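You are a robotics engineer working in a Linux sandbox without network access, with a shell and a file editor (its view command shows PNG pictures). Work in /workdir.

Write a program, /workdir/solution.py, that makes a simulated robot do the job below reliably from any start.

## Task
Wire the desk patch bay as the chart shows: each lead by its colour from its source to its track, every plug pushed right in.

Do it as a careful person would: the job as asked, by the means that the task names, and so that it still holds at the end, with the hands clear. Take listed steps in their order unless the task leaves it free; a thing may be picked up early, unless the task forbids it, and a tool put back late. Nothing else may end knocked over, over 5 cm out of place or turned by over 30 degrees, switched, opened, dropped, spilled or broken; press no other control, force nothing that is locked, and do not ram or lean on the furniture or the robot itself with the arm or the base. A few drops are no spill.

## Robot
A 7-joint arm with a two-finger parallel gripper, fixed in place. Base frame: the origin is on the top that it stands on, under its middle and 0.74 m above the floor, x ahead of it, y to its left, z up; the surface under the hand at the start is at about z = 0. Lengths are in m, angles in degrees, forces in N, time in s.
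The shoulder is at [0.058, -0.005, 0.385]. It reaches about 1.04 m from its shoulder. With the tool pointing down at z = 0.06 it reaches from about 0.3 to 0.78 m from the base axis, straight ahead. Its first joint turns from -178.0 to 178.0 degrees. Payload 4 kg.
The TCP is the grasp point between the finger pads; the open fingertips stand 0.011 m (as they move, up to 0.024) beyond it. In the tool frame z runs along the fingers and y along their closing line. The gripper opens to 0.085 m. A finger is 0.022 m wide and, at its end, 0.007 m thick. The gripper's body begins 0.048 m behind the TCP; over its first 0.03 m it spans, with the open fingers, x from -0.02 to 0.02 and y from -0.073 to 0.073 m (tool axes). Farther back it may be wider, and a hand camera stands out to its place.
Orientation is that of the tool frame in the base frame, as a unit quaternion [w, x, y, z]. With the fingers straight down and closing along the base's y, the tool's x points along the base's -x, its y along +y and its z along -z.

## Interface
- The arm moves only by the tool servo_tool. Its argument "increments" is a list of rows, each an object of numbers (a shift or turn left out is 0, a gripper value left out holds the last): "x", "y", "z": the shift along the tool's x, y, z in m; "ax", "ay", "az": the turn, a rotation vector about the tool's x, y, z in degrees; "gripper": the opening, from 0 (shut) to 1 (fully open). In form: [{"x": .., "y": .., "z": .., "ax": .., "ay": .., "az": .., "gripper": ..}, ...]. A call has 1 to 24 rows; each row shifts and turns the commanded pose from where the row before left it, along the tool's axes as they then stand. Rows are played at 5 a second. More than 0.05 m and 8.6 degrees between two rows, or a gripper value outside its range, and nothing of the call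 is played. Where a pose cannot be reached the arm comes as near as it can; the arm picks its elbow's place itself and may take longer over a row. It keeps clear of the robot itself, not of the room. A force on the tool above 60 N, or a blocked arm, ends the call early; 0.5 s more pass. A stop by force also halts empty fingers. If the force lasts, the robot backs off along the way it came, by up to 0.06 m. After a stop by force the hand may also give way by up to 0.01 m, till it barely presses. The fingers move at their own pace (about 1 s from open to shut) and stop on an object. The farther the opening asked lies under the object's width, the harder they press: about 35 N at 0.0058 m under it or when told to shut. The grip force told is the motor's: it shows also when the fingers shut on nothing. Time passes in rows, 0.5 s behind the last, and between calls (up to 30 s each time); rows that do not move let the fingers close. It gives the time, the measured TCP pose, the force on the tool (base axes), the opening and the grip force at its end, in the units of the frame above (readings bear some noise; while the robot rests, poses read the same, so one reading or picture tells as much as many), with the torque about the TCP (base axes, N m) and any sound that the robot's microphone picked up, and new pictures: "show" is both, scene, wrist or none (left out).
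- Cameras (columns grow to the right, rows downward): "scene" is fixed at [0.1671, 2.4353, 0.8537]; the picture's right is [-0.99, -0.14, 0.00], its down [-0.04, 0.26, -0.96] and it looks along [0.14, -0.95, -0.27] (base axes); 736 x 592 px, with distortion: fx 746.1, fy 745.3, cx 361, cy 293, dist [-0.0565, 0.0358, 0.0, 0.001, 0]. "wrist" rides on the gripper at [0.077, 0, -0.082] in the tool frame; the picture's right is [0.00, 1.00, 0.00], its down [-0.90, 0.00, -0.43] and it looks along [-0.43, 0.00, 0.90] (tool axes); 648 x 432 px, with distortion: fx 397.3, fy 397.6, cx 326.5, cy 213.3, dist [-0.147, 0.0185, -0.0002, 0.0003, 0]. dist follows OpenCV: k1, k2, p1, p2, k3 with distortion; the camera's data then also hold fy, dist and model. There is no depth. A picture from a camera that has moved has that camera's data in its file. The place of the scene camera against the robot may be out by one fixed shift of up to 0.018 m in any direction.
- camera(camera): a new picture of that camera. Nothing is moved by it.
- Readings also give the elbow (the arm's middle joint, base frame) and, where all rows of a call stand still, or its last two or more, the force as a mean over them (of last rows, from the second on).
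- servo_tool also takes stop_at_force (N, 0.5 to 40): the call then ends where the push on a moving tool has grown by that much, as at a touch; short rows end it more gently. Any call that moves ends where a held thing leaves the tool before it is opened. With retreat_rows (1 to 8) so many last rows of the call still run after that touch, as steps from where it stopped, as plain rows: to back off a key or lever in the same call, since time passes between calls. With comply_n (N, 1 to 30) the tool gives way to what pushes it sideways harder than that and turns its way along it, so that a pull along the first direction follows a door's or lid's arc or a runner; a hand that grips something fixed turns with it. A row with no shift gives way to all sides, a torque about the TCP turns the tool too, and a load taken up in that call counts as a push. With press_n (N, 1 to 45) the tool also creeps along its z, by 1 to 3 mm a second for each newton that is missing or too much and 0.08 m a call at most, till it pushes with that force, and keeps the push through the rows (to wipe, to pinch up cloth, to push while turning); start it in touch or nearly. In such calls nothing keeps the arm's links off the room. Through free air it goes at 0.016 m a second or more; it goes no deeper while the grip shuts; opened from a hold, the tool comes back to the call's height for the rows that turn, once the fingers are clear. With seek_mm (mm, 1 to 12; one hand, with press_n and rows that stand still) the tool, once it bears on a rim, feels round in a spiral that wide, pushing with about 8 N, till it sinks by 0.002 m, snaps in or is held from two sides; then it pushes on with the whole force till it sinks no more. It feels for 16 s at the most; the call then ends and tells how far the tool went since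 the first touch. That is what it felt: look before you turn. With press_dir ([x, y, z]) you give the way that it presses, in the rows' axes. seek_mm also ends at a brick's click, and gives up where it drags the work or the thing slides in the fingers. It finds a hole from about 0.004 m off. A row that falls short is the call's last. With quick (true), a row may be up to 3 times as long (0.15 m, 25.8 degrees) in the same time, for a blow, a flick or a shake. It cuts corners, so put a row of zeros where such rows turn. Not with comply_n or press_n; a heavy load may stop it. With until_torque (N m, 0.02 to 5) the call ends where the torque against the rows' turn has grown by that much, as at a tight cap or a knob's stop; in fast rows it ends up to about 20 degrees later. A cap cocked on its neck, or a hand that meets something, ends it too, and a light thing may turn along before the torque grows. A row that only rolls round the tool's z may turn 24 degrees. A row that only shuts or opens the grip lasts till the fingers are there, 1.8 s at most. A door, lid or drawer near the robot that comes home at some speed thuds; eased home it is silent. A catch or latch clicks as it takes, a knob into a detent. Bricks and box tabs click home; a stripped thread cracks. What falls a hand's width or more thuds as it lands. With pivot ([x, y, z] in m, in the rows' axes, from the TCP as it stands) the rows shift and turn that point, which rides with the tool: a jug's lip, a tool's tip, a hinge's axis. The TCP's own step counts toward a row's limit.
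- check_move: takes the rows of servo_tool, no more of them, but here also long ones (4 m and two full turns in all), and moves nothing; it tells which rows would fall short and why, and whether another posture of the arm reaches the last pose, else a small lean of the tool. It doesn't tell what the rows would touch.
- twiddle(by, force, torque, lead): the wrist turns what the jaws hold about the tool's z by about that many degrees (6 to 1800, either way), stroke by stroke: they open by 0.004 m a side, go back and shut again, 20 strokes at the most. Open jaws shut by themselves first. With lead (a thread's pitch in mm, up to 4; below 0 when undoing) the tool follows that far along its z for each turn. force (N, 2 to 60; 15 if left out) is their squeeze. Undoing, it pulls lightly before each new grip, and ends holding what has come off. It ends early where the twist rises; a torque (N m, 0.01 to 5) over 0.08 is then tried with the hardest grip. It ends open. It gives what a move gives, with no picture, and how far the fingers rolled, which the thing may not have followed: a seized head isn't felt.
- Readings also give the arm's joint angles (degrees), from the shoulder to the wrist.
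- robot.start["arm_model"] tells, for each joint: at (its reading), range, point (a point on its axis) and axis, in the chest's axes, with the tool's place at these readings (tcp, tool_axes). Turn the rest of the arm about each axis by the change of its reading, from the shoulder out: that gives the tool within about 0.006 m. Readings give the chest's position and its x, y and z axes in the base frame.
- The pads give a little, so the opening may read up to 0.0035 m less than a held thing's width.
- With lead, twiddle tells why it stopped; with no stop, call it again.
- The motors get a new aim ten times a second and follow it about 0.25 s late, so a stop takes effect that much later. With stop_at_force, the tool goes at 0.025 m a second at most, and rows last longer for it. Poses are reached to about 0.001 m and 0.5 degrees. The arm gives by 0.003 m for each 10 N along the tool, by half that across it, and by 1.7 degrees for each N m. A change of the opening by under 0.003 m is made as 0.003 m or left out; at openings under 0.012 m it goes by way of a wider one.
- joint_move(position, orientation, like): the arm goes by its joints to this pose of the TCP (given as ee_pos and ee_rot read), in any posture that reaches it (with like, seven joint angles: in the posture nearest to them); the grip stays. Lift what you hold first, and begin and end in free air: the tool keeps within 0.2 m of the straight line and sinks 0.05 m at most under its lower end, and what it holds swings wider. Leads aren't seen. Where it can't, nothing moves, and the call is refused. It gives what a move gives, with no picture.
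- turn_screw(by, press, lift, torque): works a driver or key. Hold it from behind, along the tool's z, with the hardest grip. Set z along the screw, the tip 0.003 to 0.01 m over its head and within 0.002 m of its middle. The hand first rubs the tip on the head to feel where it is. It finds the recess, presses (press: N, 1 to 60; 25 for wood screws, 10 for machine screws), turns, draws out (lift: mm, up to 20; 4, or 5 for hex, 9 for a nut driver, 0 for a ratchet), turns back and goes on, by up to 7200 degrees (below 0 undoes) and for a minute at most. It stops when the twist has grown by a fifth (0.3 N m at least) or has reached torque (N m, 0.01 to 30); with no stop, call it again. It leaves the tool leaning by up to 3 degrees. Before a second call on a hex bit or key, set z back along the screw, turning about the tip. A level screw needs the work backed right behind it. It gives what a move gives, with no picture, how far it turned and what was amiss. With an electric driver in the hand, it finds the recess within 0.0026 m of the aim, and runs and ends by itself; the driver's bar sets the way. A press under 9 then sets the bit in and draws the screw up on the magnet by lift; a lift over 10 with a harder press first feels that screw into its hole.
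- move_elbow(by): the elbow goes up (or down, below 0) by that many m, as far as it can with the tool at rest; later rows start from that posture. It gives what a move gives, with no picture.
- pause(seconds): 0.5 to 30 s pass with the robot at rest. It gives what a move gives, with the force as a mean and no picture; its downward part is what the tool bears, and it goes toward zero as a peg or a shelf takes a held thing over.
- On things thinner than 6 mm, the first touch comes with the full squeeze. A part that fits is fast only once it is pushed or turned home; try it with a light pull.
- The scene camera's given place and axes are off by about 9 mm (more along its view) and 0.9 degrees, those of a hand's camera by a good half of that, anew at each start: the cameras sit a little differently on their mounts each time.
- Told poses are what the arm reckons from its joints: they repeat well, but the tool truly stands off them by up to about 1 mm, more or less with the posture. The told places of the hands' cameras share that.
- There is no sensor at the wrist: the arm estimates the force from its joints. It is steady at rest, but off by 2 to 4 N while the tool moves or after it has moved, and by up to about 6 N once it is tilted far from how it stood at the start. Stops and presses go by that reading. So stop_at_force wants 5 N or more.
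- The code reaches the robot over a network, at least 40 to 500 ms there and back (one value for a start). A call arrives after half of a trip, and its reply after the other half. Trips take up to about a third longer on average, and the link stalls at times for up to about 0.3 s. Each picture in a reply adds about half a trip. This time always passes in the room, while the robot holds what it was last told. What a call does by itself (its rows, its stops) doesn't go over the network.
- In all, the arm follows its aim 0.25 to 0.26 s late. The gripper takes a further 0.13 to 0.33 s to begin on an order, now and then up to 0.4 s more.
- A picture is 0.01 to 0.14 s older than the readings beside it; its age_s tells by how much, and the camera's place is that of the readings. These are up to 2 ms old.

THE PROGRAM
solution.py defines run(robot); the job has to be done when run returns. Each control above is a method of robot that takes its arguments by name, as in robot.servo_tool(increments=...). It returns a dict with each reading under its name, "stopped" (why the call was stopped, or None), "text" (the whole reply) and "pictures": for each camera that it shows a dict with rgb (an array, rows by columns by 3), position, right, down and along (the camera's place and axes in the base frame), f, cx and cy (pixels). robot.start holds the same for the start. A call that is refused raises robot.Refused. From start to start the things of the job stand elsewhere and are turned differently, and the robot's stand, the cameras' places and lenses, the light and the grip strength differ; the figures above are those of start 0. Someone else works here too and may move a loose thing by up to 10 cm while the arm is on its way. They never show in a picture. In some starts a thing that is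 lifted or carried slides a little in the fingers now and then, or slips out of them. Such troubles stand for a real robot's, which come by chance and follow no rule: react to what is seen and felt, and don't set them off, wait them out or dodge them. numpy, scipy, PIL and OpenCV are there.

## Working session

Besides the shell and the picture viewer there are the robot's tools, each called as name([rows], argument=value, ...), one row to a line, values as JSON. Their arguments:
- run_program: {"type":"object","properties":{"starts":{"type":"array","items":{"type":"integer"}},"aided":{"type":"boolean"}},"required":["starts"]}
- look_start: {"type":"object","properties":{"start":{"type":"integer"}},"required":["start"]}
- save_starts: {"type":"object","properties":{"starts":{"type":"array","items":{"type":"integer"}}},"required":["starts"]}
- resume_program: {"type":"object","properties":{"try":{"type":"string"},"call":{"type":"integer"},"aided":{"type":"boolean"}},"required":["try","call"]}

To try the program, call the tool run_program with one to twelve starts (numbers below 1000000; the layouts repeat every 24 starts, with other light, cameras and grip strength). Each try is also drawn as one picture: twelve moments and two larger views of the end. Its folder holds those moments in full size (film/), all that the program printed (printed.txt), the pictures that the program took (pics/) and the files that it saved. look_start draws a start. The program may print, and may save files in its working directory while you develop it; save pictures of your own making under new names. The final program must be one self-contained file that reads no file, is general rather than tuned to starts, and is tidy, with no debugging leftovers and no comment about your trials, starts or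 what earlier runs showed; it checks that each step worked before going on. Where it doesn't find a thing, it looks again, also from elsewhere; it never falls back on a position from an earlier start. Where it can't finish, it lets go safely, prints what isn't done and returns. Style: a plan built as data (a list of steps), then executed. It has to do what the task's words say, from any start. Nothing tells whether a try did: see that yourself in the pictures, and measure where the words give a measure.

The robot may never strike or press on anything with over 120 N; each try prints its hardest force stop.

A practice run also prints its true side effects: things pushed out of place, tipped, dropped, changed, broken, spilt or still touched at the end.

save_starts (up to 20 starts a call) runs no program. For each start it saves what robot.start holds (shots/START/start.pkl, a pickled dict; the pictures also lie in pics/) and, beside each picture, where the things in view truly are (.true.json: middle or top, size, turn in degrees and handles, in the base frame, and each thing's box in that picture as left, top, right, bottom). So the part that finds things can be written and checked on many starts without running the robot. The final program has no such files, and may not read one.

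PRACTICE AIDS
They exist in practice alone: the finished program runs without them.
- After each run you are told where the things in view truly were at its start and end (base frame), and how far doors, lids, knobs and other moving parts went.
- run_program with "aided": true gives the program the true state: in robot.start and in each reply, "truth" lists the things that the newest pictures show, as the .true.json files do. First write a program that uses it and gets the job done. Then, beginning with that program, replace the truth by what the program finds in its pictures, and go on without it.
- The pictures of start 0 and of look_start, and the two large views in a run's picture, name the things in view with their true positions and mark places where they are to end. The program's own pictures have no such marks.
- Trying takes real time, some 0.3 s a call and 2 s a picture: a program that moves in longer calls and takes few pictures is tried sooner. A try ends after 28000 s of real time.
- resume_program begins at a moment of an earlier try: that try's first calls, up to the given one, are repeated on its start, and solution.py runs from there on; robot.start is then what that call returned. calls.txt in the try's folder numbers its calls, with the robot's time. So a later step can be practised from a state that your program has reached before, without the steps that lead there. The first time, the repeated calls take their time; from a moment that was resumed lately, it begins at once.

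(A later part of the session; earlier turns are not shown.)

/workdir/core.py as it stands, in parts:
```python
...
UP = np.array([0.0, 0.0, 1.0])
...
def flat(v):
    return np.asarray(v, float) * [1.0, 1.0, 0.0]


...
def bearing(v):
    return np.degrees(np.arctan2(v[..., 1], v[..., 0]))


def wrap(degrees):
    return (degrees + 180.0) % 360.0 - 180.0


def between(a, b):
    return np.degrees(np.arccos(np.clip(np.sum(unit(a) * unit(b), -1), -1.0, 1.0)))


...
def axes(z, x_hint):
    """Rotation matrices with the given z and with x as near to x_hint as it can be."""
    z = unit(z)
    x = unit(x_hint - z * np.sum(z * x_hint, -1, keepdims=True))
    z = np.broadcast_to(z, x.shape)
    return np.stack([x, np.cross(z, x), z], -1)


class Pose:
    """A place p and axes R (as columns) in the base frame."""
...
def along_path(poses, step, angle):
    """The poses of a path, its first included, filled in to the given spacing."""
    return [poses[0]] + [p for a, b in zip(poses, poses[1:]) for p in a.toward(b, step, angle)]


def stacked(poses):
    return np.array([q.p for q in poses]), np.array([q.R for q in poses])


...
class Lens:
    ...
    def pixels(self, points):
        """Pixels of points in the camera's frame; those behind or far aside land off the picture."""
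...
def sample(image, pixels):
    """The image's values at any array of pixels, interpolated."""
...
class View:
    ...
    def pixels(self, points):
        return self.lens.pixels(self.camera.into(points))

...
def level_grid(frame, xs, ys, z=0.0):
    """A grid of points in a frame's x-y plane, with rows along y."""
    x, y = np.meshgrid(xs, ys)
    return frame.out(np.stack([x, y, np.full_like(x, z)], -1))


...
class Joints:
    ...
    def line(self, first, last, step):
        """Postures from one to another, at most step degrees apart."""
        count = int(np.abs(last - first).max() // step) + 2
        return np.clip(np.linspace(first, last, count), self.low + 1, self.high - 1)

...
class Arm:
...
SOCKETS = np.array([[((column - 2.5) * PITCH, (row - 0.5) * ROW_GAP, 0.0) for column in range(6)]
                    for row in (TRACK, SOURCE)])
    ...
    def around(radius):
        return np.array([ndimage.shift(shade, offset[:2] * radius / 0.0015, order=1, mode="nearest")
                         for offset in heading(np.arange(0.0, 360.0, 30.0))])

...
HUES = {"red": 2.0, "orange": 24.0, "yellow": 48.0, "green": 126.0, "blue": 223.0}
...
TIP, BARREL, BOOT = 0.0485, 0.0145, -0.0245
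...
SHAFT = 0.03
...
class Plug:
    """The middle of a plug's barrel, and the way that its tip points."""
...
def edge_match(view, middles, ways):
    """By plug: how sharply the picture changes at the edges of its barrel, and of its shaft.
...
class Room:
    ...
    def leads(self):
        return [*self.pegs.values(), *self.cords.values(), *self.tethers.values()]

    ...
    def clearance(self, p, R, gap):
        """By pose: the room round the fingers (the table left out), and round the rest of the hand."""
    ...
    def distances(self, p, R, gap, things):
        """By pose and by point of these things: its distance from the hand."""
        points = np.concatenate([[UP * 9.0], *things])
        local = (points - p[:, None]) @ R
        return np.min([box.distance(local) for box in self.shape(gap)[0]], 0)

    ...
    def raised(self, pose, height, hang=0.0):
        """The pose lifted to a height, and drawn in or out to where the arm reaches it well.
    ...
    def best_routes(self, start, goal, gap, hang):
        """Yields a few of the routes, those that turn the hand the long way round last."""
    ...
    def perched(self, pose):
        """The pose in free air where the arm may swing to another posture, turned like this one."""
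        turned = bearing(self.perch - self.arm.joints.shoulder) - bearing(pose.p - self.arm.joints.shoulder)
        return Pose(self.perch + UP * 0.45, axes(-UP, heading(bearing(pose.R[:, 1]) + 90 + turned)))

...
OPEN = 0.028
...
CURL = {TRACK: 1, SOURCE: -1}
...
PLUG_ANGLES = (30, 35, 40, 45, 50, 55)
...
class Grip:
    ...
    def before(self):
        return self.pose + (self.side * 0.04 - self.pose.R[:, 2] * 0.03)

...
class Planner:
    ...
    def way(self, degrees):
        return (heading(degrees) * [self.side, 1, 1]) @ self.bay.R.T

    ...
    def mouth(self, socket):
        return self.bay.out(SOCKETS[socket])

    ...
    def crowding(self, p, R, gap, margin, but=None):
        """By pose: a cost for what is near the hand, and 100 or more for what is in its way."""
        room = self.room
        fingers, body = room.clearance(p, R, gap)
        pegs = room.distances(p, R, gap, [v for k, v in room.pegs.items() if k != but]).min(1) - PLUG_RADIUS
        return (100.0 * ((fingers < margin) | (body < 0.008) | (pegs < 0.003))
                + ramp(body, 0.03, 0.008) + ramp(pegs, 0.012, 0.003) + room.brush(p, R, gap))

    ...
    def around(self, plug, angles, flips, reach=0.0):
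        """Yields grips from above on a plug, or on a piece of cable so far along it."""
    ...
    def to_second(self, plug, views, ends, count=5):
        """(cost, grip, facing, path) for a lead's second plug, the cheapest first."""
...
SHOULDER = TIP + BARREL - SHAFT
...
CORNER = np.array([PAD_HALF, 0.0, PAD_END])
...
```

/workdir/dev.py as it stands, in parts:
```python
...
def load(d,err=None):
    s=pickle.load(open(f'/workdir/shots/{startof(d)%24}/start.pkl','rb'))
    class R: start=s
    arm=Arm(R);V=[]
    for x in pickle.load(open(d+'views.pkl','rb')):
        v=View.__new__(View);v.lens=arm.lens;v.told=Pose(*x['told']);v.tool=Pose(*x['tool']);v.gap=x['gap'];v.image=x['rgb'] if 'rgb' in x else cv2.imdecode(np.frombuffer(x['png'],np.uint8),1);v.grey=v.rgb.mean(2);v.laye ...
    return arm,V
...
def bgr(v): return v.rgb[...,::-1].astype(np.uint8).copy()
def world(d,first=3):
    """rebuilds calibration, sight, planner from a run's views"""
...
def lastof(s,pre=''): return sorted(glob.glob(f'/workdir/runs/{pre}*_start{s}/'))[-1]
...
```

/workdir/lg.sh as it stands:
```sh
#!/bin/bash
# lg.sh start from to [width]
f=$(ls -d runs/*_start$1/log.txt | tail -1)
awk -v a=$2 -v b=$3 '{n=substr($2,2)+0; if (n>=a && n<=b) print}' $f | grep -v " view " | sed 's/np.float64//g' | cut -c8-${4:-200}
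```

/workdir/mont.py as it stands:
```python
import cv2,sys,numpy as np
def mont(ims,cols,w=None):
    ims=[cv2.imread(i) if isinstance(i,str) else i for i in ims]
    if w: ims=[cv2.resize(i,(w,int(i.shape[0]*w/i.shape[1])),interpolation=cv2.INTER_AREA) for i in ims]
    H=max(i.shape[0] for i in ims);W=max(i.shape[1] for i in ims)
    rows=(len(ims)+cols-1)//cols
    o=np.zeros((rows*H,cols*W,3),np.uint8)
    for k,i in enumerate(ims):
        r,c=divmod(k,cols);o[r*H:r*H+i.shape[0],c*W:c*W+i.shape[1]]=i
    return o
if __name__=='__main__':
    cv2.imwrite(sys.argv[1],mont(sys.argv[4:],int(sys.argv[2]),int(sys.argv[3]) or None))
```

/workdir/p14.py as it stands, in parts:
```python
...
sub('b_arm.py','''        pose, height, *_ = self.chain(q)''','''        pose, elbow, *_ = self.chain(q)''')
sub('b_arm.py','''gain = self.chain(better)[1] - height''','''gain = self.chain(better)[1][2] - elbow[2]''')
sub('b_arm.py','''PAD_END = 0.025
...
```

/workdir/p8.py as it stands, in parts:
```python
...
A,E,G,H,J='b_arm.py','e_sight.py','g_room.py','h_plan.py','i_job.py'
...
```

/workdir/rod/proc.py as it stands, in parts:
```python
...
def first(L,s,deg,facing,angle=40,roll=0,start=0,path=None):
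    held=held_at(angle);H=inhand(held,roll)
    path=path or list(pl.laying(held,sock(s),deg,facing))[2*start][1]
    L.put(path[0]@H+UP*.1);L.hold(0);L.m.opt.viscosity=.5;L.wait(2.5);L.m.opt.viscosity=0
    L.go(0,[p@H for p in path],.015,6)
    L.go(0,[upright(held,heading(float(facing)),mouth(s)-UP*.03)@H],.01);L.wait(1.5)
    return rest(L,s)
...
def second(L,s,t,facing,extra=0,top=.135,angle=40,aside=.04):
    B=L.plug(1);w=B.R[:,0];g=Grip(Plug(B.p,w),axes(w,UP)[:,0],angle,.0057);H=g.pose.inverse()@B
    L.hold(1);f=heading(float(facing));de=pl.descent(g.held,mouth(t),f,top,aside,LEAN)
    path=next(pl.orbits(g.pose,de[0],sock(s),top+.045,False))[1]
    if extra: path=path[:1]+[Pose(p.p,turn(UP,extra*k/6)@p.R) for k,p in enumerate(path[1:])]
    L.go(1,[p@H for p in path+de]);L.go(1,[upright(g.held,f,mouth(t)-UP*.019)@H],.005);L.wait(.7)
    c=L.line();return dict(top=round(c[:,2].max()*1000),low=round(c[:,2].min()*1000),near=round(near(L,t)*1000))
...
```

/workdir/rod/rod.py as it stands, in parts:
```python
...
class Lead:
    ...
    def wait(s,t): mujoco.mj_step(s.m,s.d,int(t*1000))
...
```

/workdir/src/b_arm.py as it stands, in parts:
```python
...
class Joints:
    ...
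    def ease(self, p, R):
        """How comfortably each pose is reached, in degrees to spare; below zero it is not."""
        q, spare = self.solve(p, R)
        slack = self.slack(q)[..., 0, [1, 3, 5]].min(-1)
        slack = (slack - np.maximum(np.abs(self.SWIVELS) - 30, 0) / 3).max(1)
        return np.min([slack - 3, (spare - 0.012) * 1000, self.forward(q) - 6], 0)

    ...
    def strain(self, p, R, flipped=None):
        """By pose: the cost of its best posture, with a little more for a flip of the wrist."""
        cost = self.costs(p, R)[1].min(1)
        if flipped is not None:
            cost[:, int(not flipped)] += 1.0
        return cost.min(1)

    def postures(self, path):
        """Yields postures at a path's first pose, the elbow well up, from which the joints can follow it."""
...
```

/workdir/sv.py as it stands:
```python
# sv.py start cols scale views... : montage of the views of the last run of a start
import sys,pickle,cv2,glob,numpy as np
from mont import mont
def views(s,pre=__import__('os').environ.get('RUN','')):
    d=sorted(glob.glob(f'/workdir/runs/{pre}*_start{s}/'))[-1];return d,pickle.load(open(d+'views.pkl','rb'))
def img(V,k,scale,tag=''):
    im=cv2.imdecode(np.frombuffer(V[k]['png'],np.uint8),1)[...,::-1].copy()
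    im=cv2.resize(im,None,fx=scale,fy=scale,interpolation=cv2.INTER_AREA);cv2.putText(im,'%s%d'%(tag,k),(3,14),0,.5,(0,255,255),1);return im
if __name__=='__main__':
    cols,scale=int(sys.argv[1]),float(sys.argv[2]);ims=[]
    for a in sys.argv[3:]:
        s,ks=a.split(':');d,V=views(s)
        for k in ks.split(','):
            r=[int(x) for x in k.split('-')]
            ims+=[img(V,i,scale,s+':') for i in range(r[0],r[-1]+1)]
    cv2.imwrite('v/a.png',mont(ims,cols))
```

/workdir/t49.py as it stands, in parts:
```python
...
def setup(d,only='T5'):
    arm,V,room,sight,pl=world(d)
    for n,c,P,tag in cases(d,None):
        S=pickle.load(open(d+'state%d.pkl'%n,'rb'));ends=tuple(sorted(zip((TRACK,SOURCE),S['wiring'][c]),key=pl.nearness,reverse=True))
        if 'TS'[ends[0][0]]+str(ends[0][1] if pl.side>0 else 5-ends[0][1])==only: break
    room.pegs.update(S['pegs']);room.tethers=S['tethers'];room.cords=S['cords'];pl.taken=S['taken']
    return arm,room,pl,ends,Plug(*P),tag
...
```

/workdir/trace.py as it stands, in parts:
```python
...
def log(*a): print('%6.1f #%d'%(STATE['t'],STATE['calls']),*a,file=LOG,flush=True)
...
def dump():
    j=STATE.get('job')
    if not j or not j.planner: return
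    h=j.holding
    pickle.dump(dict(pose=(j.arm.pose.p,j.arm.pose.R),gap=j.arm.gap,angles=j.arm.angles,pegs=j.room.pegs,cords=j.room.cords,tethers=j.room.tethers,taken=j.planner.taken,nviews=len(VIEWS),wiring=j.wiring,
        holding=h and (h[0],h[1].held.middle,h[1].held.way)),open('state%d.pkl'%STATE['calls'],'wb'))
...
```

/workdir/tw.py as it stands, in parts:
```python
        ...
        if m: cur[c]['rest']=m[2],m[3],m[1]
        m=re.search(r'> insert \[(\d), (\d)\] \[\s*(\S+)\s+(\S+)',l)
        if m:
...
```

```bash
cd /workdir && sed -i 's/self.chain(better)\[1\] - height/X/' /dev/null; cat > t52.py <<'P'
from t49 import *
for s,r,D,skew in ((2,'035',280,0),(18,'037',280,0),(7,'035',280,0),(0,'035',220,-20),(13,'037',265,0),(12,'037',265,0)):
    arm,room,pl,ends,plug,tag=setup(lastof(s,r));room.tethers={};J=arm.joints
    plug=Plug(flat(pl.mouth(ends[0]))+pl.way(float(D))*.22+UP*.0065,pl.way(float(D+skew)));P=pl.to_second(plug,(),ends,1)
    print('==',s,plug.middle)
    if not P:
        G=list(pl.around(plug,PLUG_ANGLES,(False,)));p,R=stacked([g.pose for g in G]);print(J.strain(p,R),pl.crowding(p,R,OPEN,.0003),room.clearance(p,R,OPEN));continue
    cost,g,f,path=P[0];then=[g.pose,*path,path[-1]+UP*-.04];perch=room.perched(g.before)
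    R=list(room.best_routes(perch,g.before,OPEN,0));print(len(R),[len(list(J.postures([perch,*r]))) for r in R],'own',[np.int32(q) for q in J.postures([g.before,*then])])
    print(' lead dist',room.distances(*stacked([g.before]),OPEN,room.leads()).min(),'ease',J.ease(*stacked([g.before])),'clear',room.clearance(*stacked([g.before]),OPEN))
    for h in (.16,.3,.42):
        b=room.raised(g.before,h);p,Rr=stacked(along_path([b,g.before],.025,8));print('  ',h,b.p-g.before.p,J.ease(p,Rr).min().round(1),room.distances(p,Rr,OPEN,room.leads()).min().round(3),np.min(room.clearance(p,Rr,OPEN)).round(3))
P
python3 t52.py
```

```text
== 2 [ 0.2294 -0.1453  0.0065]
0 [] own [array([  10,   60,   11,  114,   21,   50, -165], dtype=int32)]
 lead dist 0.023843498579844222 ease [27.5175] clear [array([0.1088]), array([0.0627])]
   0.16 [0.     0.     0.0756] 25.2 0.006 0.063
   0.3 [0.     0.     0.2156] 23.5 0.0 0.063
   0.42 [0.     0.     0.3356] 11.8 0.0 0.063
== 18 [ 0.2294 -0.1442  0.0065]
0 [] own [array([  10,   60,   11,  114,   20,   50, -165], dtype=int32)]
 lead dist 0.0282174342248018 ease [27.5425] clear [array([0.1088]), array([0.0631])]
   0.16 [0.     0.     0.0756] 25.2 0.01 0.063
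   0.3 [0.     0.     0.2156] 23.5 0.006 0.063
   0.42 [0.     0.     0.3356] 11.8 0.006 0.063
== 7 [0.1992 0.2566 0.0065]
0 [] own [array([  8,  56, -11, 121, -40,  39, 166], dtype=int32)]
 lead dist 0.02258554204290488 ease [20.9006] clear [array([0.0773]), array([0.0752])]
   0.16 [0.     0.     0.0727] 19.3 0.015 0.075
   0.3 [0.     0.     0.2127] 18.3 -0.002 0.075
   0.42 [0.0017 0.0005 0.3327] 6.9 -0.001 0.075
== 0 [ 0.5277 -0.0364  0.0065]
1 [0] own [array([-40,  75,   0, 139,  49, -81,  30], dtype=int32)]
 lead dist -0.0074385475754687735 ease [2.0385] clear [array([0.0653]), array([0.0364])]
   0.16 [ 0.099  -0.0832  0.0824] 2.0 -0.018 0.036
   0.3 [ 0.099  -0.0833  0.2224] 1.9 -0.017 0.036
   0.42 [ 0.0686 -0.0576  0.3424] -0.8 -0.015 0.036
== 13 [0.0578 0.281  0.0065]
[0.0491 0.0374 0.0257 0.0078 0.     0.    ] [106.0613 103.5458 101.7002 101.     101.     101.0177] [array([0.0413, 0.0402, 0.0394, 0.0389, 0.0386, 0.0385]), array([-0.0028, -0.0074, -0.0094, -0.0087, -0.008 , -0.0086])]
== 12 [0.058  0.2779 0.0065]
[0.0515 0.039  0.0285 0.0092 0.     0.    ] [110.2167 106.9565 105.2096 103.7226 102.7697 101.    ] [array([0.039 , 0.0379, 0.037 , 0.0364, 0.036 , 0.0359]), array([-0.0028, -0.0074, -0.0115, -0.0116, -0.0103, -0.0097])]sed: couldn't edit /dev/null: not a regular file
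```

```bash
cd /workdir/rod && cat > scan2.py <<'P'
from proc import *
import core
from multiprocessing import Pool
def one(a):
    EI,s,t,deg,f1,f2,sense=a
    core.CURL[int(s[0]=='S')]=sense
    L=Lead(-sense,EI=EI);a=first(L,s,deg,f1);b=second(L,s,t,f2);L.wait(3);c=L.line();m=c[8:15].mean(0)-(mouth(s)+mouth(t))/2
    return '%g %s D%d curl%+d: r%d D%d h%+d ro%d => top %d, then %d low %d, loop at %d deg %d mm'%(EI,s,deg,sense,a['r'],a['D'],a['h']-a['D'],a['roll'],b['top'],c[:,2].max()*1000,c[:,2].min()*1000,bearing(m)%360,np.linalg.norm(m[:2])*1000)
if __name__=='__main__':
    A=[(EI,*x) for EI in (1.1e-4,1.5e-4) for x in (('T2','S0',245,230,265,1),('T2','S0',255,230,265,-1),('T2','S0',270,245,265,-1),('T5','S4',245,230,265,1),('T5','S4',270,245,265,-1),('S3','T1',278,260,90,-1),('S3','T1',278,260,90,1),('S1','T0',278,260,90,-1),('S1','T0',278,260,90,1))]
    for r in Pool(2).imap(one,A): print(r,flush=True)
P
timeout 400 python3 -u scan2.py 2>&1 | head -30
```

```text
0.00011 T2 D245 curl+1: r201 D258 h-22 ro-58 => top 179, then 178 low 88, loop at 244 deg 80 mm
0.00011 T2 D255 curl-1: r211 D240 h+10 ro55 => top 139, then 139 low 88, loop at 54 deg 89 mm
0.00011 T2 D270 curl-1: r211 D254 h+13 ro60 => top 139, then 138 low 88, loop at 55 deg 89 mm
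0.00011 T5 D245 curl+1: r201 D258 h-22 ro-58 => top 188, then 187 low 88, loop at 230 deg 81 mm
0.00011 T5 D270 curl-1: r211 D254 h+13 ro60 => top 149, then 148 low 88, loop at 37 deg 96 mm
0.00011 S3 D278 curl-1: r210 D263 h+17 ro13 => top 165, then 164 low 88, loop at 127 deg 86 mm
0.00011 S3 D278 curl+1: r207 D293 h-62 ro-43 => top 152, then 152 low 88, loop at 313 deg 86 mm
0.00011 S1 D278 curl-1: r213 D261 h+35 ro40 => top 173, then 173 low 88, loop at 141 deg 89 mm
0.00011 S1 D278 curl+1: r200 D291 h-44 ro-4 => top 172, then 171 low 88, loop at 332 deg 88 mm
0.00015 T2 D245 curl+1: r196 D261 h-23 ro-45 => top 224, then 224 low 88, loop at 255 deg 30 mm
0.00015 T2 D255 curl-1: r211 D237 h+14 ro35 => top 170, then 170 low 88, loop at 54 deg 81 mm
0.00015 T2 D270 curl-1: r211 D251 h+17 ro49 => top 164, then 163 low 88, loop at 54 deg 83 mm
0.00015 T5 D245 curl+1: r196 D261 h-23 ro-45 => top 232, then 232 low 87, loop at 260 deg 21 mm
0.00015 T5 D270 curl-1: r211 D251 h+17 ro49 => top 204, then 204 low 88, loop at 36 deg 69 mm
0.00015 S3 D278 curl-1: r211 D260 h+17 ro15 => top 203, then 203 low 88, loop at 124 deg 62 mm
0.00015 S3 D278 curl+1: r201 D294 h-34 ro3 => top 202, then 202 low 88, loop at 316 deg 61 mm
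0.00015 S1 D278 curl-1: r212 D259 h+30 ro30 => top 224, then 224 low 88, loop at 133 deg 43 mm
0.00015 S1 D278 curl+1: r201 D294 h-34 ro3 => top 225, then 225 low 87, loop at 343 deg 41 mm
```

```bash
cd /workdir && cat > t53.py <<'P'
# dataset of the pictures that judged a standing plug
from dev import *
import re
out=[]
for d in [d for r in ('035','037') for d in sorted(glob.glob(f'/workdir/runs/{r}_start*/')) if os.path.exists(d+'views.pkl')]:
    arm,V,room,sight,pl=world(d);n=0;seen={}
    for l in open(d+'log.txt'):
        m=re.search(r'view (\d+)',l)
        if m: k=int(m[1])
        m=re.search(r'> (first_end|second_end|mend) (\w+)',l)
        if m: c=m[2]
        m=re.search(r'proud (\S+) \[(.*)\]',l)
        if m:
            v=V[k];S=sight.bay.out(SOCKETS.reshape(-1,3));i=np.linalg.norm(flat(S-v.tool.out(CORNER)),axis=1).argmin()
            seen[i]=seen.get(i,0)+1
            if seen[i]>5: continue
            v.grey=None;v.layers={}
            out.append(dict(tag='%s:%d'%(d.split('start')[-1][:-1],k),run=d[-14:],colour=c,view=v,mouth=S[i],old=float(m[1]),true=(float(m[2].split(',')[0])-.052)*1000 if m[2] else None,grey=sight.grey))
pickle.dump(out,open('proud.pkl','wb'))
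print(len(out),[(o['tag'],o['colour'],o['old'],o['true'] and round(o['true'])) for o in out if (o['true'] is not None and abs(o['old']-o['true'])>1.6) or (o['true'] is None and o['tag'][:2]=='18')])
P
python3 t53.py; cat > t54.py <<'P'
from dev import *
D=pickle.load(open('proud.pkl','rb'))
def crop(o,extra=''):
    v=o['view'];c=np.int32(v.pixels(o['mouth']+UP*.025));im=bgr(v)
    for z in (0,.004,.033,.043): cv2.circle(im,tuple(np.int32(v.pixels(o['mouth']+UP*z)).tolist()),1,(255,0,255),-1)
    im=cv2.copyMakeBorder(im,100,100,100,100,0)[c[1]:c[1]+200,c[0]+40:c[0]+160].copy();cv2.putText(im,o['tag']+' %.0f'%o['old']+extra,(2,12),0,.42,(0,255,255));return im
if __name__=='__main__':
    bad=[o for o in D if (o['true'] is not None and abs(o['old']-o['true'])>1.6) or (o['true'] is None and o['tag'][:2]=='18')]
    cv2.imwrite('v/a.png',mont([crop(o) for o in bad[:16]+[o for o in D if o['colour']=='white'][:28:2]],10))
P
python3 t54.py
```

```text
232 [('8:249', 'white', 20.2, 0.0), ('15:242', 'white', 26.2, 0.0), ('15:243', 'white', 28.4, 0.0), ('15:244', 'white', 28.4, 0.0), ('15:245', 'white', 28.2, 0.0), ('18:114', 'orange', 0.0, None), ('18:157', 'orange', 4.0, None), ('18:158', 'orange', 7.4, None), ('18:159', 'orange', 3.2, None), ('18:160', 'orange', -2.8, None), ('18:230', 'blue', 26.2, 20)]
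```

View /workdir/v/a.png

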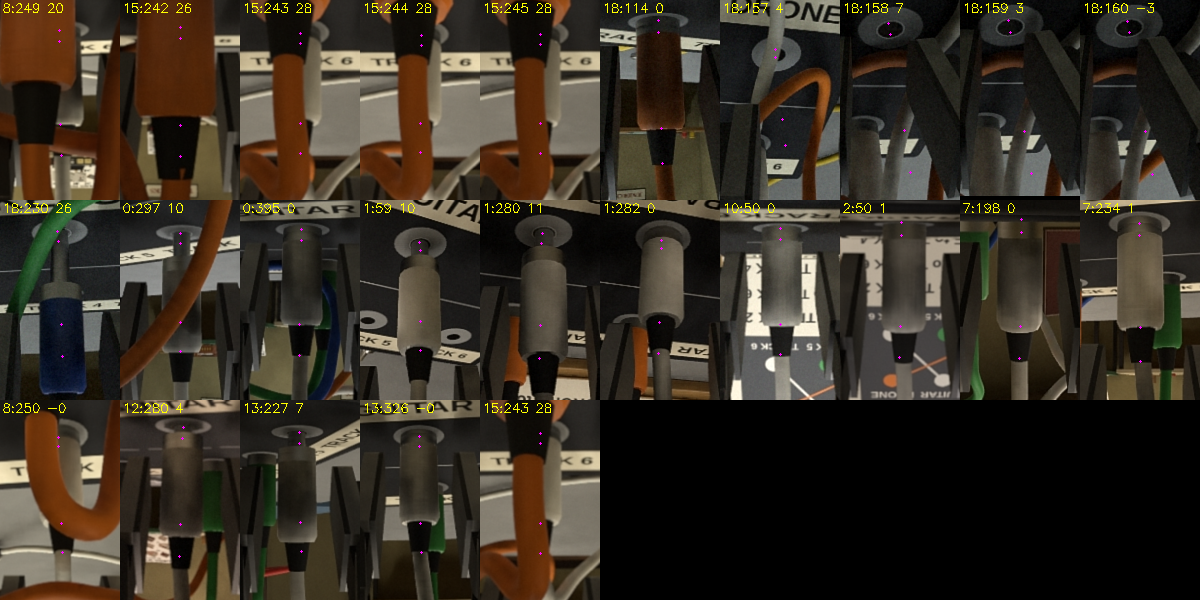

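```bash
cd /workdir && cat > t55.py <<'P'
from dev import *
import re
rows=[]
for d in [d for r in ('035','037') for d in sorted(glob.glob(f'/workdir/runs/{r}_start*/')) if os.path.exists(d+'views.pkl')]:
    V=pickle.load(open(d+'views.pkl','rb'));P=[];prev=None;n=0
    for l in open(d+'log.txt'):
        m=re.search(r'bay \[\s*\S+\s+\S+\s+(\S+)\s*\]',l)
        if m: bz=float(m[1])
        m=re.search(r'view (\d+)',l)
        if m: k=int(m[1])
        if '> insert' in l: prev=None;P=[];n=0
        m=re.search(r'pressed \((.*?),\) \[(.*?)\] \[(.*?)\] (\S+)',l)
        if m: P.append((float(re.sub(r'np.float64|[()]','',m[1])),np.array(m[2].split(),float),np.array(m[3].split(),float),float(m[4])))
        m=re.search(r'proud (\S+) \[(.*)\]',l)
        if m:
            if prev is not None and P and n<4:
                f,p,F,g=P[-1];R=V[k]['tool'][1];z=(p+R@CORNER)[2]-bz-SHOULDER;n+=1
                rows.append((float(m[2].split(',')[0])*1000-52 if m[2] else -9,z*1000,float(m[1]),g*1000,f,F[2],between(R[:,2],-UP),d.split('start')[-1]+str(k)))
            prev=1;P=[]
for r in sorted(rows): print('true %4.0f touch %5.1f eye %5.1f gap %4.1f f %2.0f/%2.0f a%2.0f %s'%r)
P
python3 t55.py | awk '{printf "%s%s",$0,(NR%2?"   |  ":"\n")}'
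```

```text
true   -9 touch -34.7 eye   3.2 gap  0.0 f 33/34 a20 18/159   |  true   -9 touch -34.3 eye  -2.8 gap  0.0 f 43/44 a19 18/160
true   -9 touch -33.8 eye   7.4 gap  0.0 f 30/31 a20 18/158   |  true   -9 touch  -1.6 eye   0.0 gap  8.1 f 30/30 a42 9/96
true   -9 touch   1.1 eye   0.0 gap  5.6 f 42/42 a55 10/66   |  true   -9 touch   1.5 eye   0.0 gap  7.6 f 32/31 a51 6/210
true   -9 touch   2.5 eye   0.2 gap  6.7 f 28/28 a42 0/190   |  true   -9 touch   2.5 eye   0.2 gap  7.1 f 28/26 a33 13/214
true   -9 touch   2.7 eye   0.2 gap  6.7 f 30/31 a42 15/216   |  true   -9 touch   3.4 eye   0.2 gap  6.8 f 29/28 a48 12/218
true   -9 touch   3.5 eye   0.8 gap  5.6 f 27/27 a41 2/86   |  true   -9 touch   6.1 eye   4.2 gap  7.6 f 31/31 a51 6/209
true   -9 touch  14.1 eye  11.8 gap  5.2 f 30/30 a55 10/65   |  true    0 touch  -1.5 eye   0.4 gap  6.5 f 30/29 a50 2/101
true    0 touch  -1.3 eye   0.2 gap  8.4 f 42/44 a28 1/282   |  true    0 touch  -1.3 eye   0.6 gap  7.6 f 31/31 a41 18/231
true    0 touch  -1.2 eye  -0.4 gap  7.7 f 43/43 a35 1/60   |  true    0 touch  -0.7 eye   0.4 gap  6.8 f 27/27 a54 2/51
true    0 touch  -0.2 eye   0.2 gap  7.7 f 30/30 a51 2/242   |  true    0 touch   0.1 eye   0.4 gap  5.5 f 31/30 a54 1/261
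true    0 touch   0.1 eye   0.8 gap  7.5 f 34/24 a44 9/32   |  true    0 touch   0.9 eye  -0.4 gap  6.8 f 29/28 a49 8/157
true    0 touch   1.2 eye  -0.2 gap  7.2 f 27/25 a43 8/88   |  true    0 touch   1.3 eye   0.2 gap  7.5 f 30/30 a43 7/136
true    0 touch   1.4 eye   0.2 gap  7.1 f 29/29 a46 2/287   |  true    0 touch   1.7 eye   0.0 gap  6.8 f 31/32 a50 12/313
true    0 touch   1.8 eye   0.0 gap  7.1 f 32/32 a52 6/38   |  true    0 touch   1.8 eye   0.2 gap  7.3 f 29/30 a39 12/297
true    0 touch   1.8 eye   0.4 gap  7.7 f 41/22 a52 12/76   |  true    0 touch   1.9 eye   0.0 gap  6.8 f 29/28 a48 1/178
true    0 touch   2.0 eye   0.0 gap  6.5 f 29/28 a44 0/113   |  true    0 touch   2.0 eye   0.0 gap  6.9 f 29/29 a44 9/112
true    0 touch   2.0 eye   0.2 gap  6.8 f 27/25 a45 12/281   |  true    0 touch   2.0 eye  -0.2 gap  6.8 f 27/26 a49 8/21
true    0 touch   2.1 eye   0.0 gap  6.7 f 30/30 a49 0/298   |  true    0 touch   2.1 eye  -0.2 gap  6.1 f 30/29 a46 18/32
true    0 touch   2.1 eye   0.2 gap  7.2 f 29/29 a50 7/123   |  true    0 touch   2.2 eye   0.2 gap  6.8 f 28/27 a41 8/74
true    0 touch   2.3 eye   0.4 gap  6.8 f 33/32 a53 8/108   |  true    0 touch   2.3 eye   0.4 gap  6.4 f 28/28 a42 6/63
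true    0 touch   2.3 eye   0.0 gap  7.2 f 30/30 a40 7/68   |  true    0 touch   2.4 eye   0.6 gap  7.1 f 29/30 a44 2/137
true    0 touch   2.5 eye   0.2 gap  6.8 f 32/32 a32 10/154   |  true    0 touch   2.6 eye   0.2 gap  7.5 f 27/28 a55 15/38
true    0 touch   2.6 eye  -0.2 gap  7.6 f 28/27 a52 13/146   |  true    0 touch   2.7 eye   0.6 gap  7.2 f 30/30 a16 7/83
true    0 touch   2.7 eye   0.6 gap  6.8 f 31/30 a39 18/298   |  true    0 touch   2.7 eye   0.4 gap  6.8 f 29/28 a45 12/22
true    0 touch   2.8 eye   0.0 gap  6.9 f 30/31 a44 6/143   |  true    0 touch   2.8 eye   0.6 gap  6.9 f 29/30 a52 7/234
true    0 touch   2.8 eye  -0.2 gap  7.6 f 28/29 a48 13/73   |  true    0 touch   2.8 eye   0.0 gap  7.1 f 29/28 a51 13/162
true    0 touch   2.9 eye   0.4 gap  6.7 f 32/33 a51 15/136   |  true    0 touch   2.9 eye   0.2 gap  6.8 f 30/30 a36 1/190
true    0 touch   2.9 eye   0.2 gap  6.7 f 30/31 a49 13/228   |  true    0 touch   3.0 eye   0.0 gap  7.2 f 31/29 a33 10/131
true    0 touch   3.1 eye   0.0 gap  6.0 f 30/29 a43 6/76   |  true    0 touch   3.1 eye   0.4 gap  6.8 f 30/30 a43 2/185
true    0 touch   3.2 eye   0.2 gap  6.5 f 28/30 a38 15/123   |  true    0 touch   3.4 eye   0.0 gap  6.5 f 29/30 a42 15/270
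true    0 touch   3.4 eye   0.2 gap  6.4 f 30/29 a41 1/205   |  true    0 touch   3.4 eye   0.0 gap  6.4 f 28/27 a51 12/170
true    0 touch   3.4 eye   0.0 gap  6.4 f 27/26 a47 12/57   |  true    0 touch   3.4 eye  -0.4 gap  5.7 f 29/28 a49 13/95
true    0 touch   3.8 eye   0.6 gap  6.8 f 28/27 a42 18/50   |  true    0 touch   3.9 eye   0.0 gap  6.9 f 29/29 a46 7/22
true    0 touch   5.1 eye  -0.2 gap  4.4 f 25/18 a43 8/250   |  true    0 touch   8.3 eye   1.0 gap  0.0 f 43/42 a46 15/246
true    0 touch   8.4 eye  28.2 gap  0.0 f 42/42 a46 15/245   |  true    0 touch   8.4 eye   0.8 gap  0.0 f 32/32 a46 15/277
true    0 touch   8.5 eye  28.4 gap  0.0 f 32/32 a46 15/244   |  true    0 touch   8.6 eye  28.0 gap  0.0 f 30/30 a46 15/276
true    0 touch   8.6 eye  28.4 gap  0.0 f 30/29 a46 15/243   |  true    3 touch   0.0 eye   4.4 gap  8.4 f 40/40 a35 9/155
true    3 touch   1.9 eye   4.2 gap  7.9 f 26/ 6 a51 12/74   |  true    3 touch   2.6 eye   3.8 gap  6.7 f 45/45 a33 15/376
true    3 touch   6.4 eye   4.0 gap  6.9 f 28/27 a36 9/219   |  true    3 touch   6.6 eye   4.0 gap  7.3 f 31/-2 a52 12/75
true    4 touch  -3.9 eye   4.6 gap  7.3 f 24/24 a46 1/220   |  true    4 touch  -0.2 eye   4.8 gap  8.1 f 41/40 a36 9/221
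true    4 touch   0.0 eye   5.0 gap  8.4 f 43/43 a36 9/222   |  true    4 touch   0.8 eye   5.2 gap  8.1 f 44/45 a36 9/156
true    4 touch   1.6 eye   4.4 gap  7.9 f 45/45 a46 1/218   |  true    4 touch   1.9 eye   4.8 gap  8.1 f 31/29 a36 9/220
true    4 touch   2.1 eye   4.4 gap  8.1 f 31/31 a36 9/154   |  true    4 touch   2.8 eye   4.2 gap  7.2 f 44/45 a45 10/144
true    4 touch   3.8 eye   4.6 gap  7.3 f 42/41 a32 15/348   |  true    4 touch   4.1 eye   4.2 gap  6.7 f 44/44 a32 15/349
true    4 touch   4.4 eye   4.6 gap  7.3 f 42/42 a32 15/375   |  true    4 touch   4.4 eye   5.0 gap  7.2 f 27/27 a35 9/153
true    4 touch   5.2 eye   4.4 gap  6.8 f 31/31 a45 10/143   |  true    4 touch   5.6 eye   4.8 gap  6.7 f 34/34 a33 15/347
true    4 touch   5.9 eye   5.0 gap  6.7 f 28/30 a32 15/373   |  true    4 touch   6.4 eye   4.4 gap  6.7 f 32/31 a32 15/374
true    4 touch   6.5 eye   4.6 gap  6.7 f 30/29 a32 15/346   |  true    4 touch   6.6 eye   4.4 gap  6.7 f 28/28 a51 15/135
true    4 touch   6.6 eye   4.0 gap  6.8 f 31/32 a46 1/217   |  true    4 touch   7.0 eye   4.8 gap  7.3 f 32/33 a46 1/219
true   10 touch  12.3 eye  10.0 gap  6.9 f 29/30 a52 6/37   |  true   10 touch  12.5 eye   9.8 gap  6.8 f 28/30 a35 1/59
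true   10 touch  12.7 eye  10.0 gap  6.9 f 30/30 a44 9/31   |  true   10 touch  13.6 eye  10.2 gap  6.8 f 31/32 a28 1/281
```

```bash
cd /workdir && cat > t56.py <<'P'
from t54 import *
def judge(view,mouth):
    shifts = level_grid(Pose(mouth, axes(np.cross(UP, view.tool.R[:, 1]), UP)),
                        np.arange(-0.003, SHAFT, 0.0002), np.arange(-0.002, 0.0021, 0.0005)).reshape(-1, 3)
    match = edge_match(view, shifts + UP * (TIP - SHAFT), np.tile(-UP, (len(shifts), 1)))[0]
    k=match.argmax();far=np.abs(shifts[:,2]-shifts[k,2])>.0025
    return shifts[k],match[k],match[k]-match[far].max()
R=[]
for o in D:
    v=o['view'];f,s,m=judge(v,o['mouth']);side=v.tool.R[:,1]
    P=f+np.multiply.outer(np.linspace(.008,.029,8),UP)[:,None]+np.multiply.outer(np.linspace(-.004,.004,3),side)
    rgb=sample(cv2.GaussianBlur(v.rgb,(0,0),1),v.pixels(P))/o['grey'];h,sat,val=np.moveaxis(cv2.cvtColor(rgb,cv2.COLOR_RGB2HSV),-1,0)
    share=np.mean((np.abs(wrap(h-HUES[o['colour']]))<25)&(sat>.3)) if o['colour']!='white' else np.mean((sat<.3)&(val>.15))
    bad=(o['true'] is not None and abs(o['old']-o['true'])>1.6) or o['tag'] in('18:157','18:158','18:159','18:160')
    R.append((s,m,share,bad,o,np.median(val)))
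for k in (0,1,2): print([('%.2f'%r[k],r[4]['tag']+'!'*r[3]) for r in sorted(R,key=lambda r:r[k])[:22]])
print([('%.2f %.2f %.2f'%r[:3],r[4]['tag']) for r in R if r[3]],sorted(round(float(r[5]),2) for r in R if r[4]['colour']=='white')[:8])
cv2.imwrite('v/a.png',mont([crop(r[4]) for r in sorted([r for r in R if not r[3]],key=lambda r:r[2])[:10]],10))
P
python3 t56.py | tr -d "'"
```

```text
[(1.41, 15:242!), (1.76, 15:246), (1.83, 18:158!), (1.88, 18:159!), (1.90, 15:244!), (1.94, 18:160!), (1.99, 8:250), (2.00, 8:249!), (2.06, 15:243!), (2.11, 15:245!), (2.14, 18:157!), (2.23, 8:107), (2.29, 10:144), (2.30, 8:156), (2.31, 10:143), (2.40, 15:269), (2.40, 2:85), (2.45, 13:162), (2.46, 2:100), (2.47, 7:83), (2.49, 1:59), (2.50, 13:161)]
[(0.01, 15:244!), (0.03, 18:157!), (0.09, 18:159!), (0.11, 8:250), (0.12, 18:158!), (0.15, 8:249!), (0.15, 15:242!), (0.15, 10:144), (0.19, 18:230!), (0.21, 18:160!), (0.23, 8:107), (0.24, 1:219), (0.27, 15:246), (0.29, 15:243!), (0.29, 6:119), (0.31, 10:143), (0.35, 15:245!), (0.37, 8:156), (0.39, 2:100), (0.39, 12:280), (0.39, 2:185), (0.39, 12:296)]
[(0.04, 15:243!), (0.04, 15:245!), (0.08, 15:242!), (0.12, 15:244!), (0.17, 18:158!), (0.17, 18:159!), (0.25, 8:250), (0.25, 18:160!), (0.29, 0:297), (0.42, 0:298), (0.42, 15:346), (0.42, 18:157!), (0.46, 12:246), (0.50, 1:129), (0.50, 8:249!), (0.50, 9:189), (0.54, 2:242), (0.58, 15:345), (0.62, 12:169), (0.62, 13:95), (0.67, 0:125), (0.67, 15:246)]
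[(2.00 0.15 0.50, 8:249), (1.41 0.15 0.08, 15:242), (2.06 0.29 0.04, 15:243), (1.90 0.01 0.12, 15:244), (2.11 0.35 0.04, 15:245), (2.14 0.03 0.42, 18:157), (1.83 0.12 0.17, 18:158), (1.88 0.09 0.17, 18:159), (1.94 0.21 0.25, 18:160), (2.71 0.19 0.88, 18:230)] [0.08, 0.29, 0.35, 0.37, 0.38, 0.39, 0.42, 0.43]
```

```bash
cd /workdir && python3 - <<'P'
import re,glob,numpy as np
R=[]
for d in sorted(glob.glob('runs/03[57]_start*/log.txt')):
    for l in open(d):
        m=re.search(r'#(\d+) in hand Plug\(\[(.*?)\] \[(.*?)\] (\S+)\) (\S+) ?(?:err \[(.*?)\] tilt (\d+)/(\d+))?',l)
        if m:
            w=np.array(m[3].split(),float);e=np.linalg.norm(np.array(m[6].split(),float)) if m[6] else -1
            R.append((float(m[4]),round(np.degrees(np.arctan2(w[0],w[2]))),round(float(m[5])*1000,1),round(e,1),d.split('start')[1][:-8]+'#'+m[1]))
print(len(R),np.percentile([r[0] for r in R],[1,5,25,50]),np.percentile([r[1] for r in R],[1,5,50,95,99]))
print(*sorted(R)[:16],sep='\n');print('err',*sorted(R,key=lambda r:-r[3])[:8]);print('ang',*sorted(R,key=lambda r:r[1])[:8])
P
./lg.sh 18 340 384 170 | grep -v "view\|check" | head -30;  ./lg.sh 18 715 745 170 | grep -v "view" | head -12
```

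```text
570 [3.0814 3.41   3.7125 3.92  ] [19.69 33.   45.   55.   61.31]
(2.74, 43, 13.3, np.float64(2.1), '8#1374')
(2.76, 46, 12.7, np.float64(0.4), '15#1620')
(2.89, 55, 12.8, np.float64(10.6), '12#1976')
(2.98, 37, 12.7, np.float64(1.7), '15#1618')
(3.02, 49, 13.3, np.float64(2.4), '8#802')
(3.04, 10, 12.7, -1, '18#735')
(3.1, 44, 13.3, np.float64(1.7), '8#1376')
(3.15, 49, 13.2, np.float64(1.5), '15#1616')
(3.26, 49, 12.7, np.float64(1.8), '18#132')
(3.26, 50, 13.3, np.float64(0.3), '2#1591')
(3.27, 32, 14.0, np.float64(1.4), '15#2219')
(3.3, 48, 13.2, np.float64(2.2), '7#761')
(3.31, 44, 12.7, np.float64(3.1), '2#889')
(3.31, 54, 12.8, np.float64(2.0), '10#900')
(3.34, 16, 12.9, np.float64(1.9), '7#376')
(3.35, 42, 12.7, np.float64(1.0), '18#1115')
err (3.61, 45, 12.9, np.float64(286.5), '6#1042') (3.43, 53, 12.8, np.float64(274.9), '10#300') (4.3, 55, 12.8, np.float64(97.8), '10#306') (4.02, 54, 12.8, np.float64(97.7), '10#304') (4.15, 52, 12.9, np.float64(78.3), '6#960') (4.06, 50, 12.8, np.float64(75.8), '10#292') (4.35, 45, 12.9, np.float64(72.3), '6#1012') (2.89, 55, 12.8, np.float64(10.6), '12#1976')
ang (3.04, 10, 12.7, -1, '18#735') (3.34, 16, 12.9, np.float64(1.9), '7#376') (4.05, 16, 13.2, np.float64(1.8), '7#379') (3.73, 16, 13.2, np.float64(2.6), '7#381') (3.66, 16, 13.7, -1, '18#728') (3.4, 19, 12.7, -1, '18#737') (3.57, 20, 12.9, np.float64(1.0), '6#863') (3.52, 21, 13.1, np.float64(1.3), '6#858')
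#343 in hand Plug([-0.0039  0.      0.0229] [ 0.83 -0.01  0.56] 4.02) 0.0127 
#343 to first None [(1.9, 255, 250, 121), (2.3, 265, 250, 121), (2.6, 255, 250, 156)] 0.7s
#345 joint_move [-42.2, 20.3, 0.6, 73.2, -0.1, 86.4, -23.2]
#349 in hand Plug([-0.0081 -0.0003  0.0269] [ 0.79 -0.01  0.61] 3.56) 0.0127 
#352 > insert [0, 3] [-0.412 -0.911  0.   ] 
#353 in hand Plug([-0.0064  0.0003  0.0261] [0.81 0.   0.58] 3.64) 0.0127 
#355 in hand Plug([-0.0063  0.0003  0.0263] [0.82 0.   0.58] 3.88) 0.0127 
#359 STOP stopped in row 4: the force on the tool changed by as much as was aske [0.5207, -0.0934, 0.1048] [1.8, 0.3, 1.4]
#360 pressed (10,) [ 0.5192 -0.0872  0.1015] [-2.8 -3.7  9.2] 0.0127
#363 in hand Plug([-0.0043  0.0006  0.021 ] [ 0.88 -0.03  0.48] 3.53) 0.0127 
#365 in hand Plug([-0.0093  0.0005  0.025 ] [ 0.88 -0.01  0.48] 3.71) 0.0127 
#367 in hand Plug([-0.0098  0.0004  0.0256] [ 0.88 -0.01  0.48] 3.98) 0.0127 
#371 STOP stopped in row 3: the force on the tool changed by as much as was aske [0.5211, -0.092, 0.1] [1.7, 0.9, 2.8]
#372 pressed (10,) [ 0.5202 -0.0857  0.0974] [-2.1 -2.1 10.6] 0.0127
#375 in hand Plug([-0.0104  0.0004  0.0252] [0.94 0.   0.35] 3.79) 0.0127 
#377 in hand Plug([-0.0109  0.0005  0.0252] [ 0.94 -0.    0.35] 3.81) 0.0127 
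#381 STOP stopped in row 3: the force on the tool changed by as much as was aske [0.5214, -0.0919, 0.0955] [1.8, 0.6, 2.9]
#382 pressed (10,) [ 0.5195 -0.086   0.0949] [-2.3 -1.7  9.7] 0.0127
#384 ! insert the orange plug did not find its socket
#384 > put_down 
#716 plugs orange ['Plug([ 0.4641 -0.173   0.0086] [-0.09  0.99 -0.11] 0.69)']
#716 found orange (-0.030 -0.105 0.009 h40) r73 D265
#716 to second [(19.7, 30, 260, 0.18), (19.9, 30, 270, 0.18), (20.0, 35, 265, 0.18), (20.2, 40, 265, 0.18), (21.3, 35, 275, 0.18)] 1.1s
#716 > take orange Grip( a30 c11.4 Plug([ 0.4641 -0.173   0.0086] [-0.09  0.99 -0.11] 1.00)) [V148, V149, V150] [Pose([ 0.471 -0.184  0.065] z[-0.07  0.8  -0.59]),
#721 checked Plug([ 0.4643 -0.1728  0.0076] [-0.11  0.99 -0.06] 0.81) 
#723 checked Plug([ 0.4597 -0.17    0.0067] [-0.08  1.   -0.01] 0.68) 
#728 in hand Plug([-0.0055  0.0002  0.0279] [ 0.27 -0.05  0.96] 3.66) 0.0137 
#732 > insert [1, 5] [-0.564 -0.826  0.   ] 
#733 in hand Plug([-0.0051 -0.0011  0.0296] [ 0.39 -0.06  0.92] 3.50) 0.0127 
#735 in hand Plug([-0.0107 -0.0011  0.0309] [ 0.17 -0.06  0.98] 3.04) 0.0127 
#737 in hand Plug([-0.0091 -0.0013  0.0329] [ 0.32 -0.08  0.94] 3.40) 0.0127 
#742 pressed (10,) [ 0.6354 -0.129   0.1141] [5.4 2.  8.1] 0.0127
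```

```bash
cd /workdir && ./lg.sh 18 352 378 170 | grep "view" | awk '{printf "%s ",$4}'; ./lg.sh 18 724 750 170 | grep "view" | awk '{printf "%s ",$4}'; RUN=037 python3 sv.py 3 0.62 18:70,73,75,153,154,156;  ./lg.sh 18 0 60 200 | grep " bay "
```

```text
#38 bay [ 0.5164 -0.077   0.0452] -44.349785226169274 [ 0.0708 -0.0053 -0.072 ] {'red': [2, 0], 'orange': [3, 5], 'yellow': [0, 1], 'green': [4, 2], 'blue': [1, 3], 'white': [5, 4]}
```

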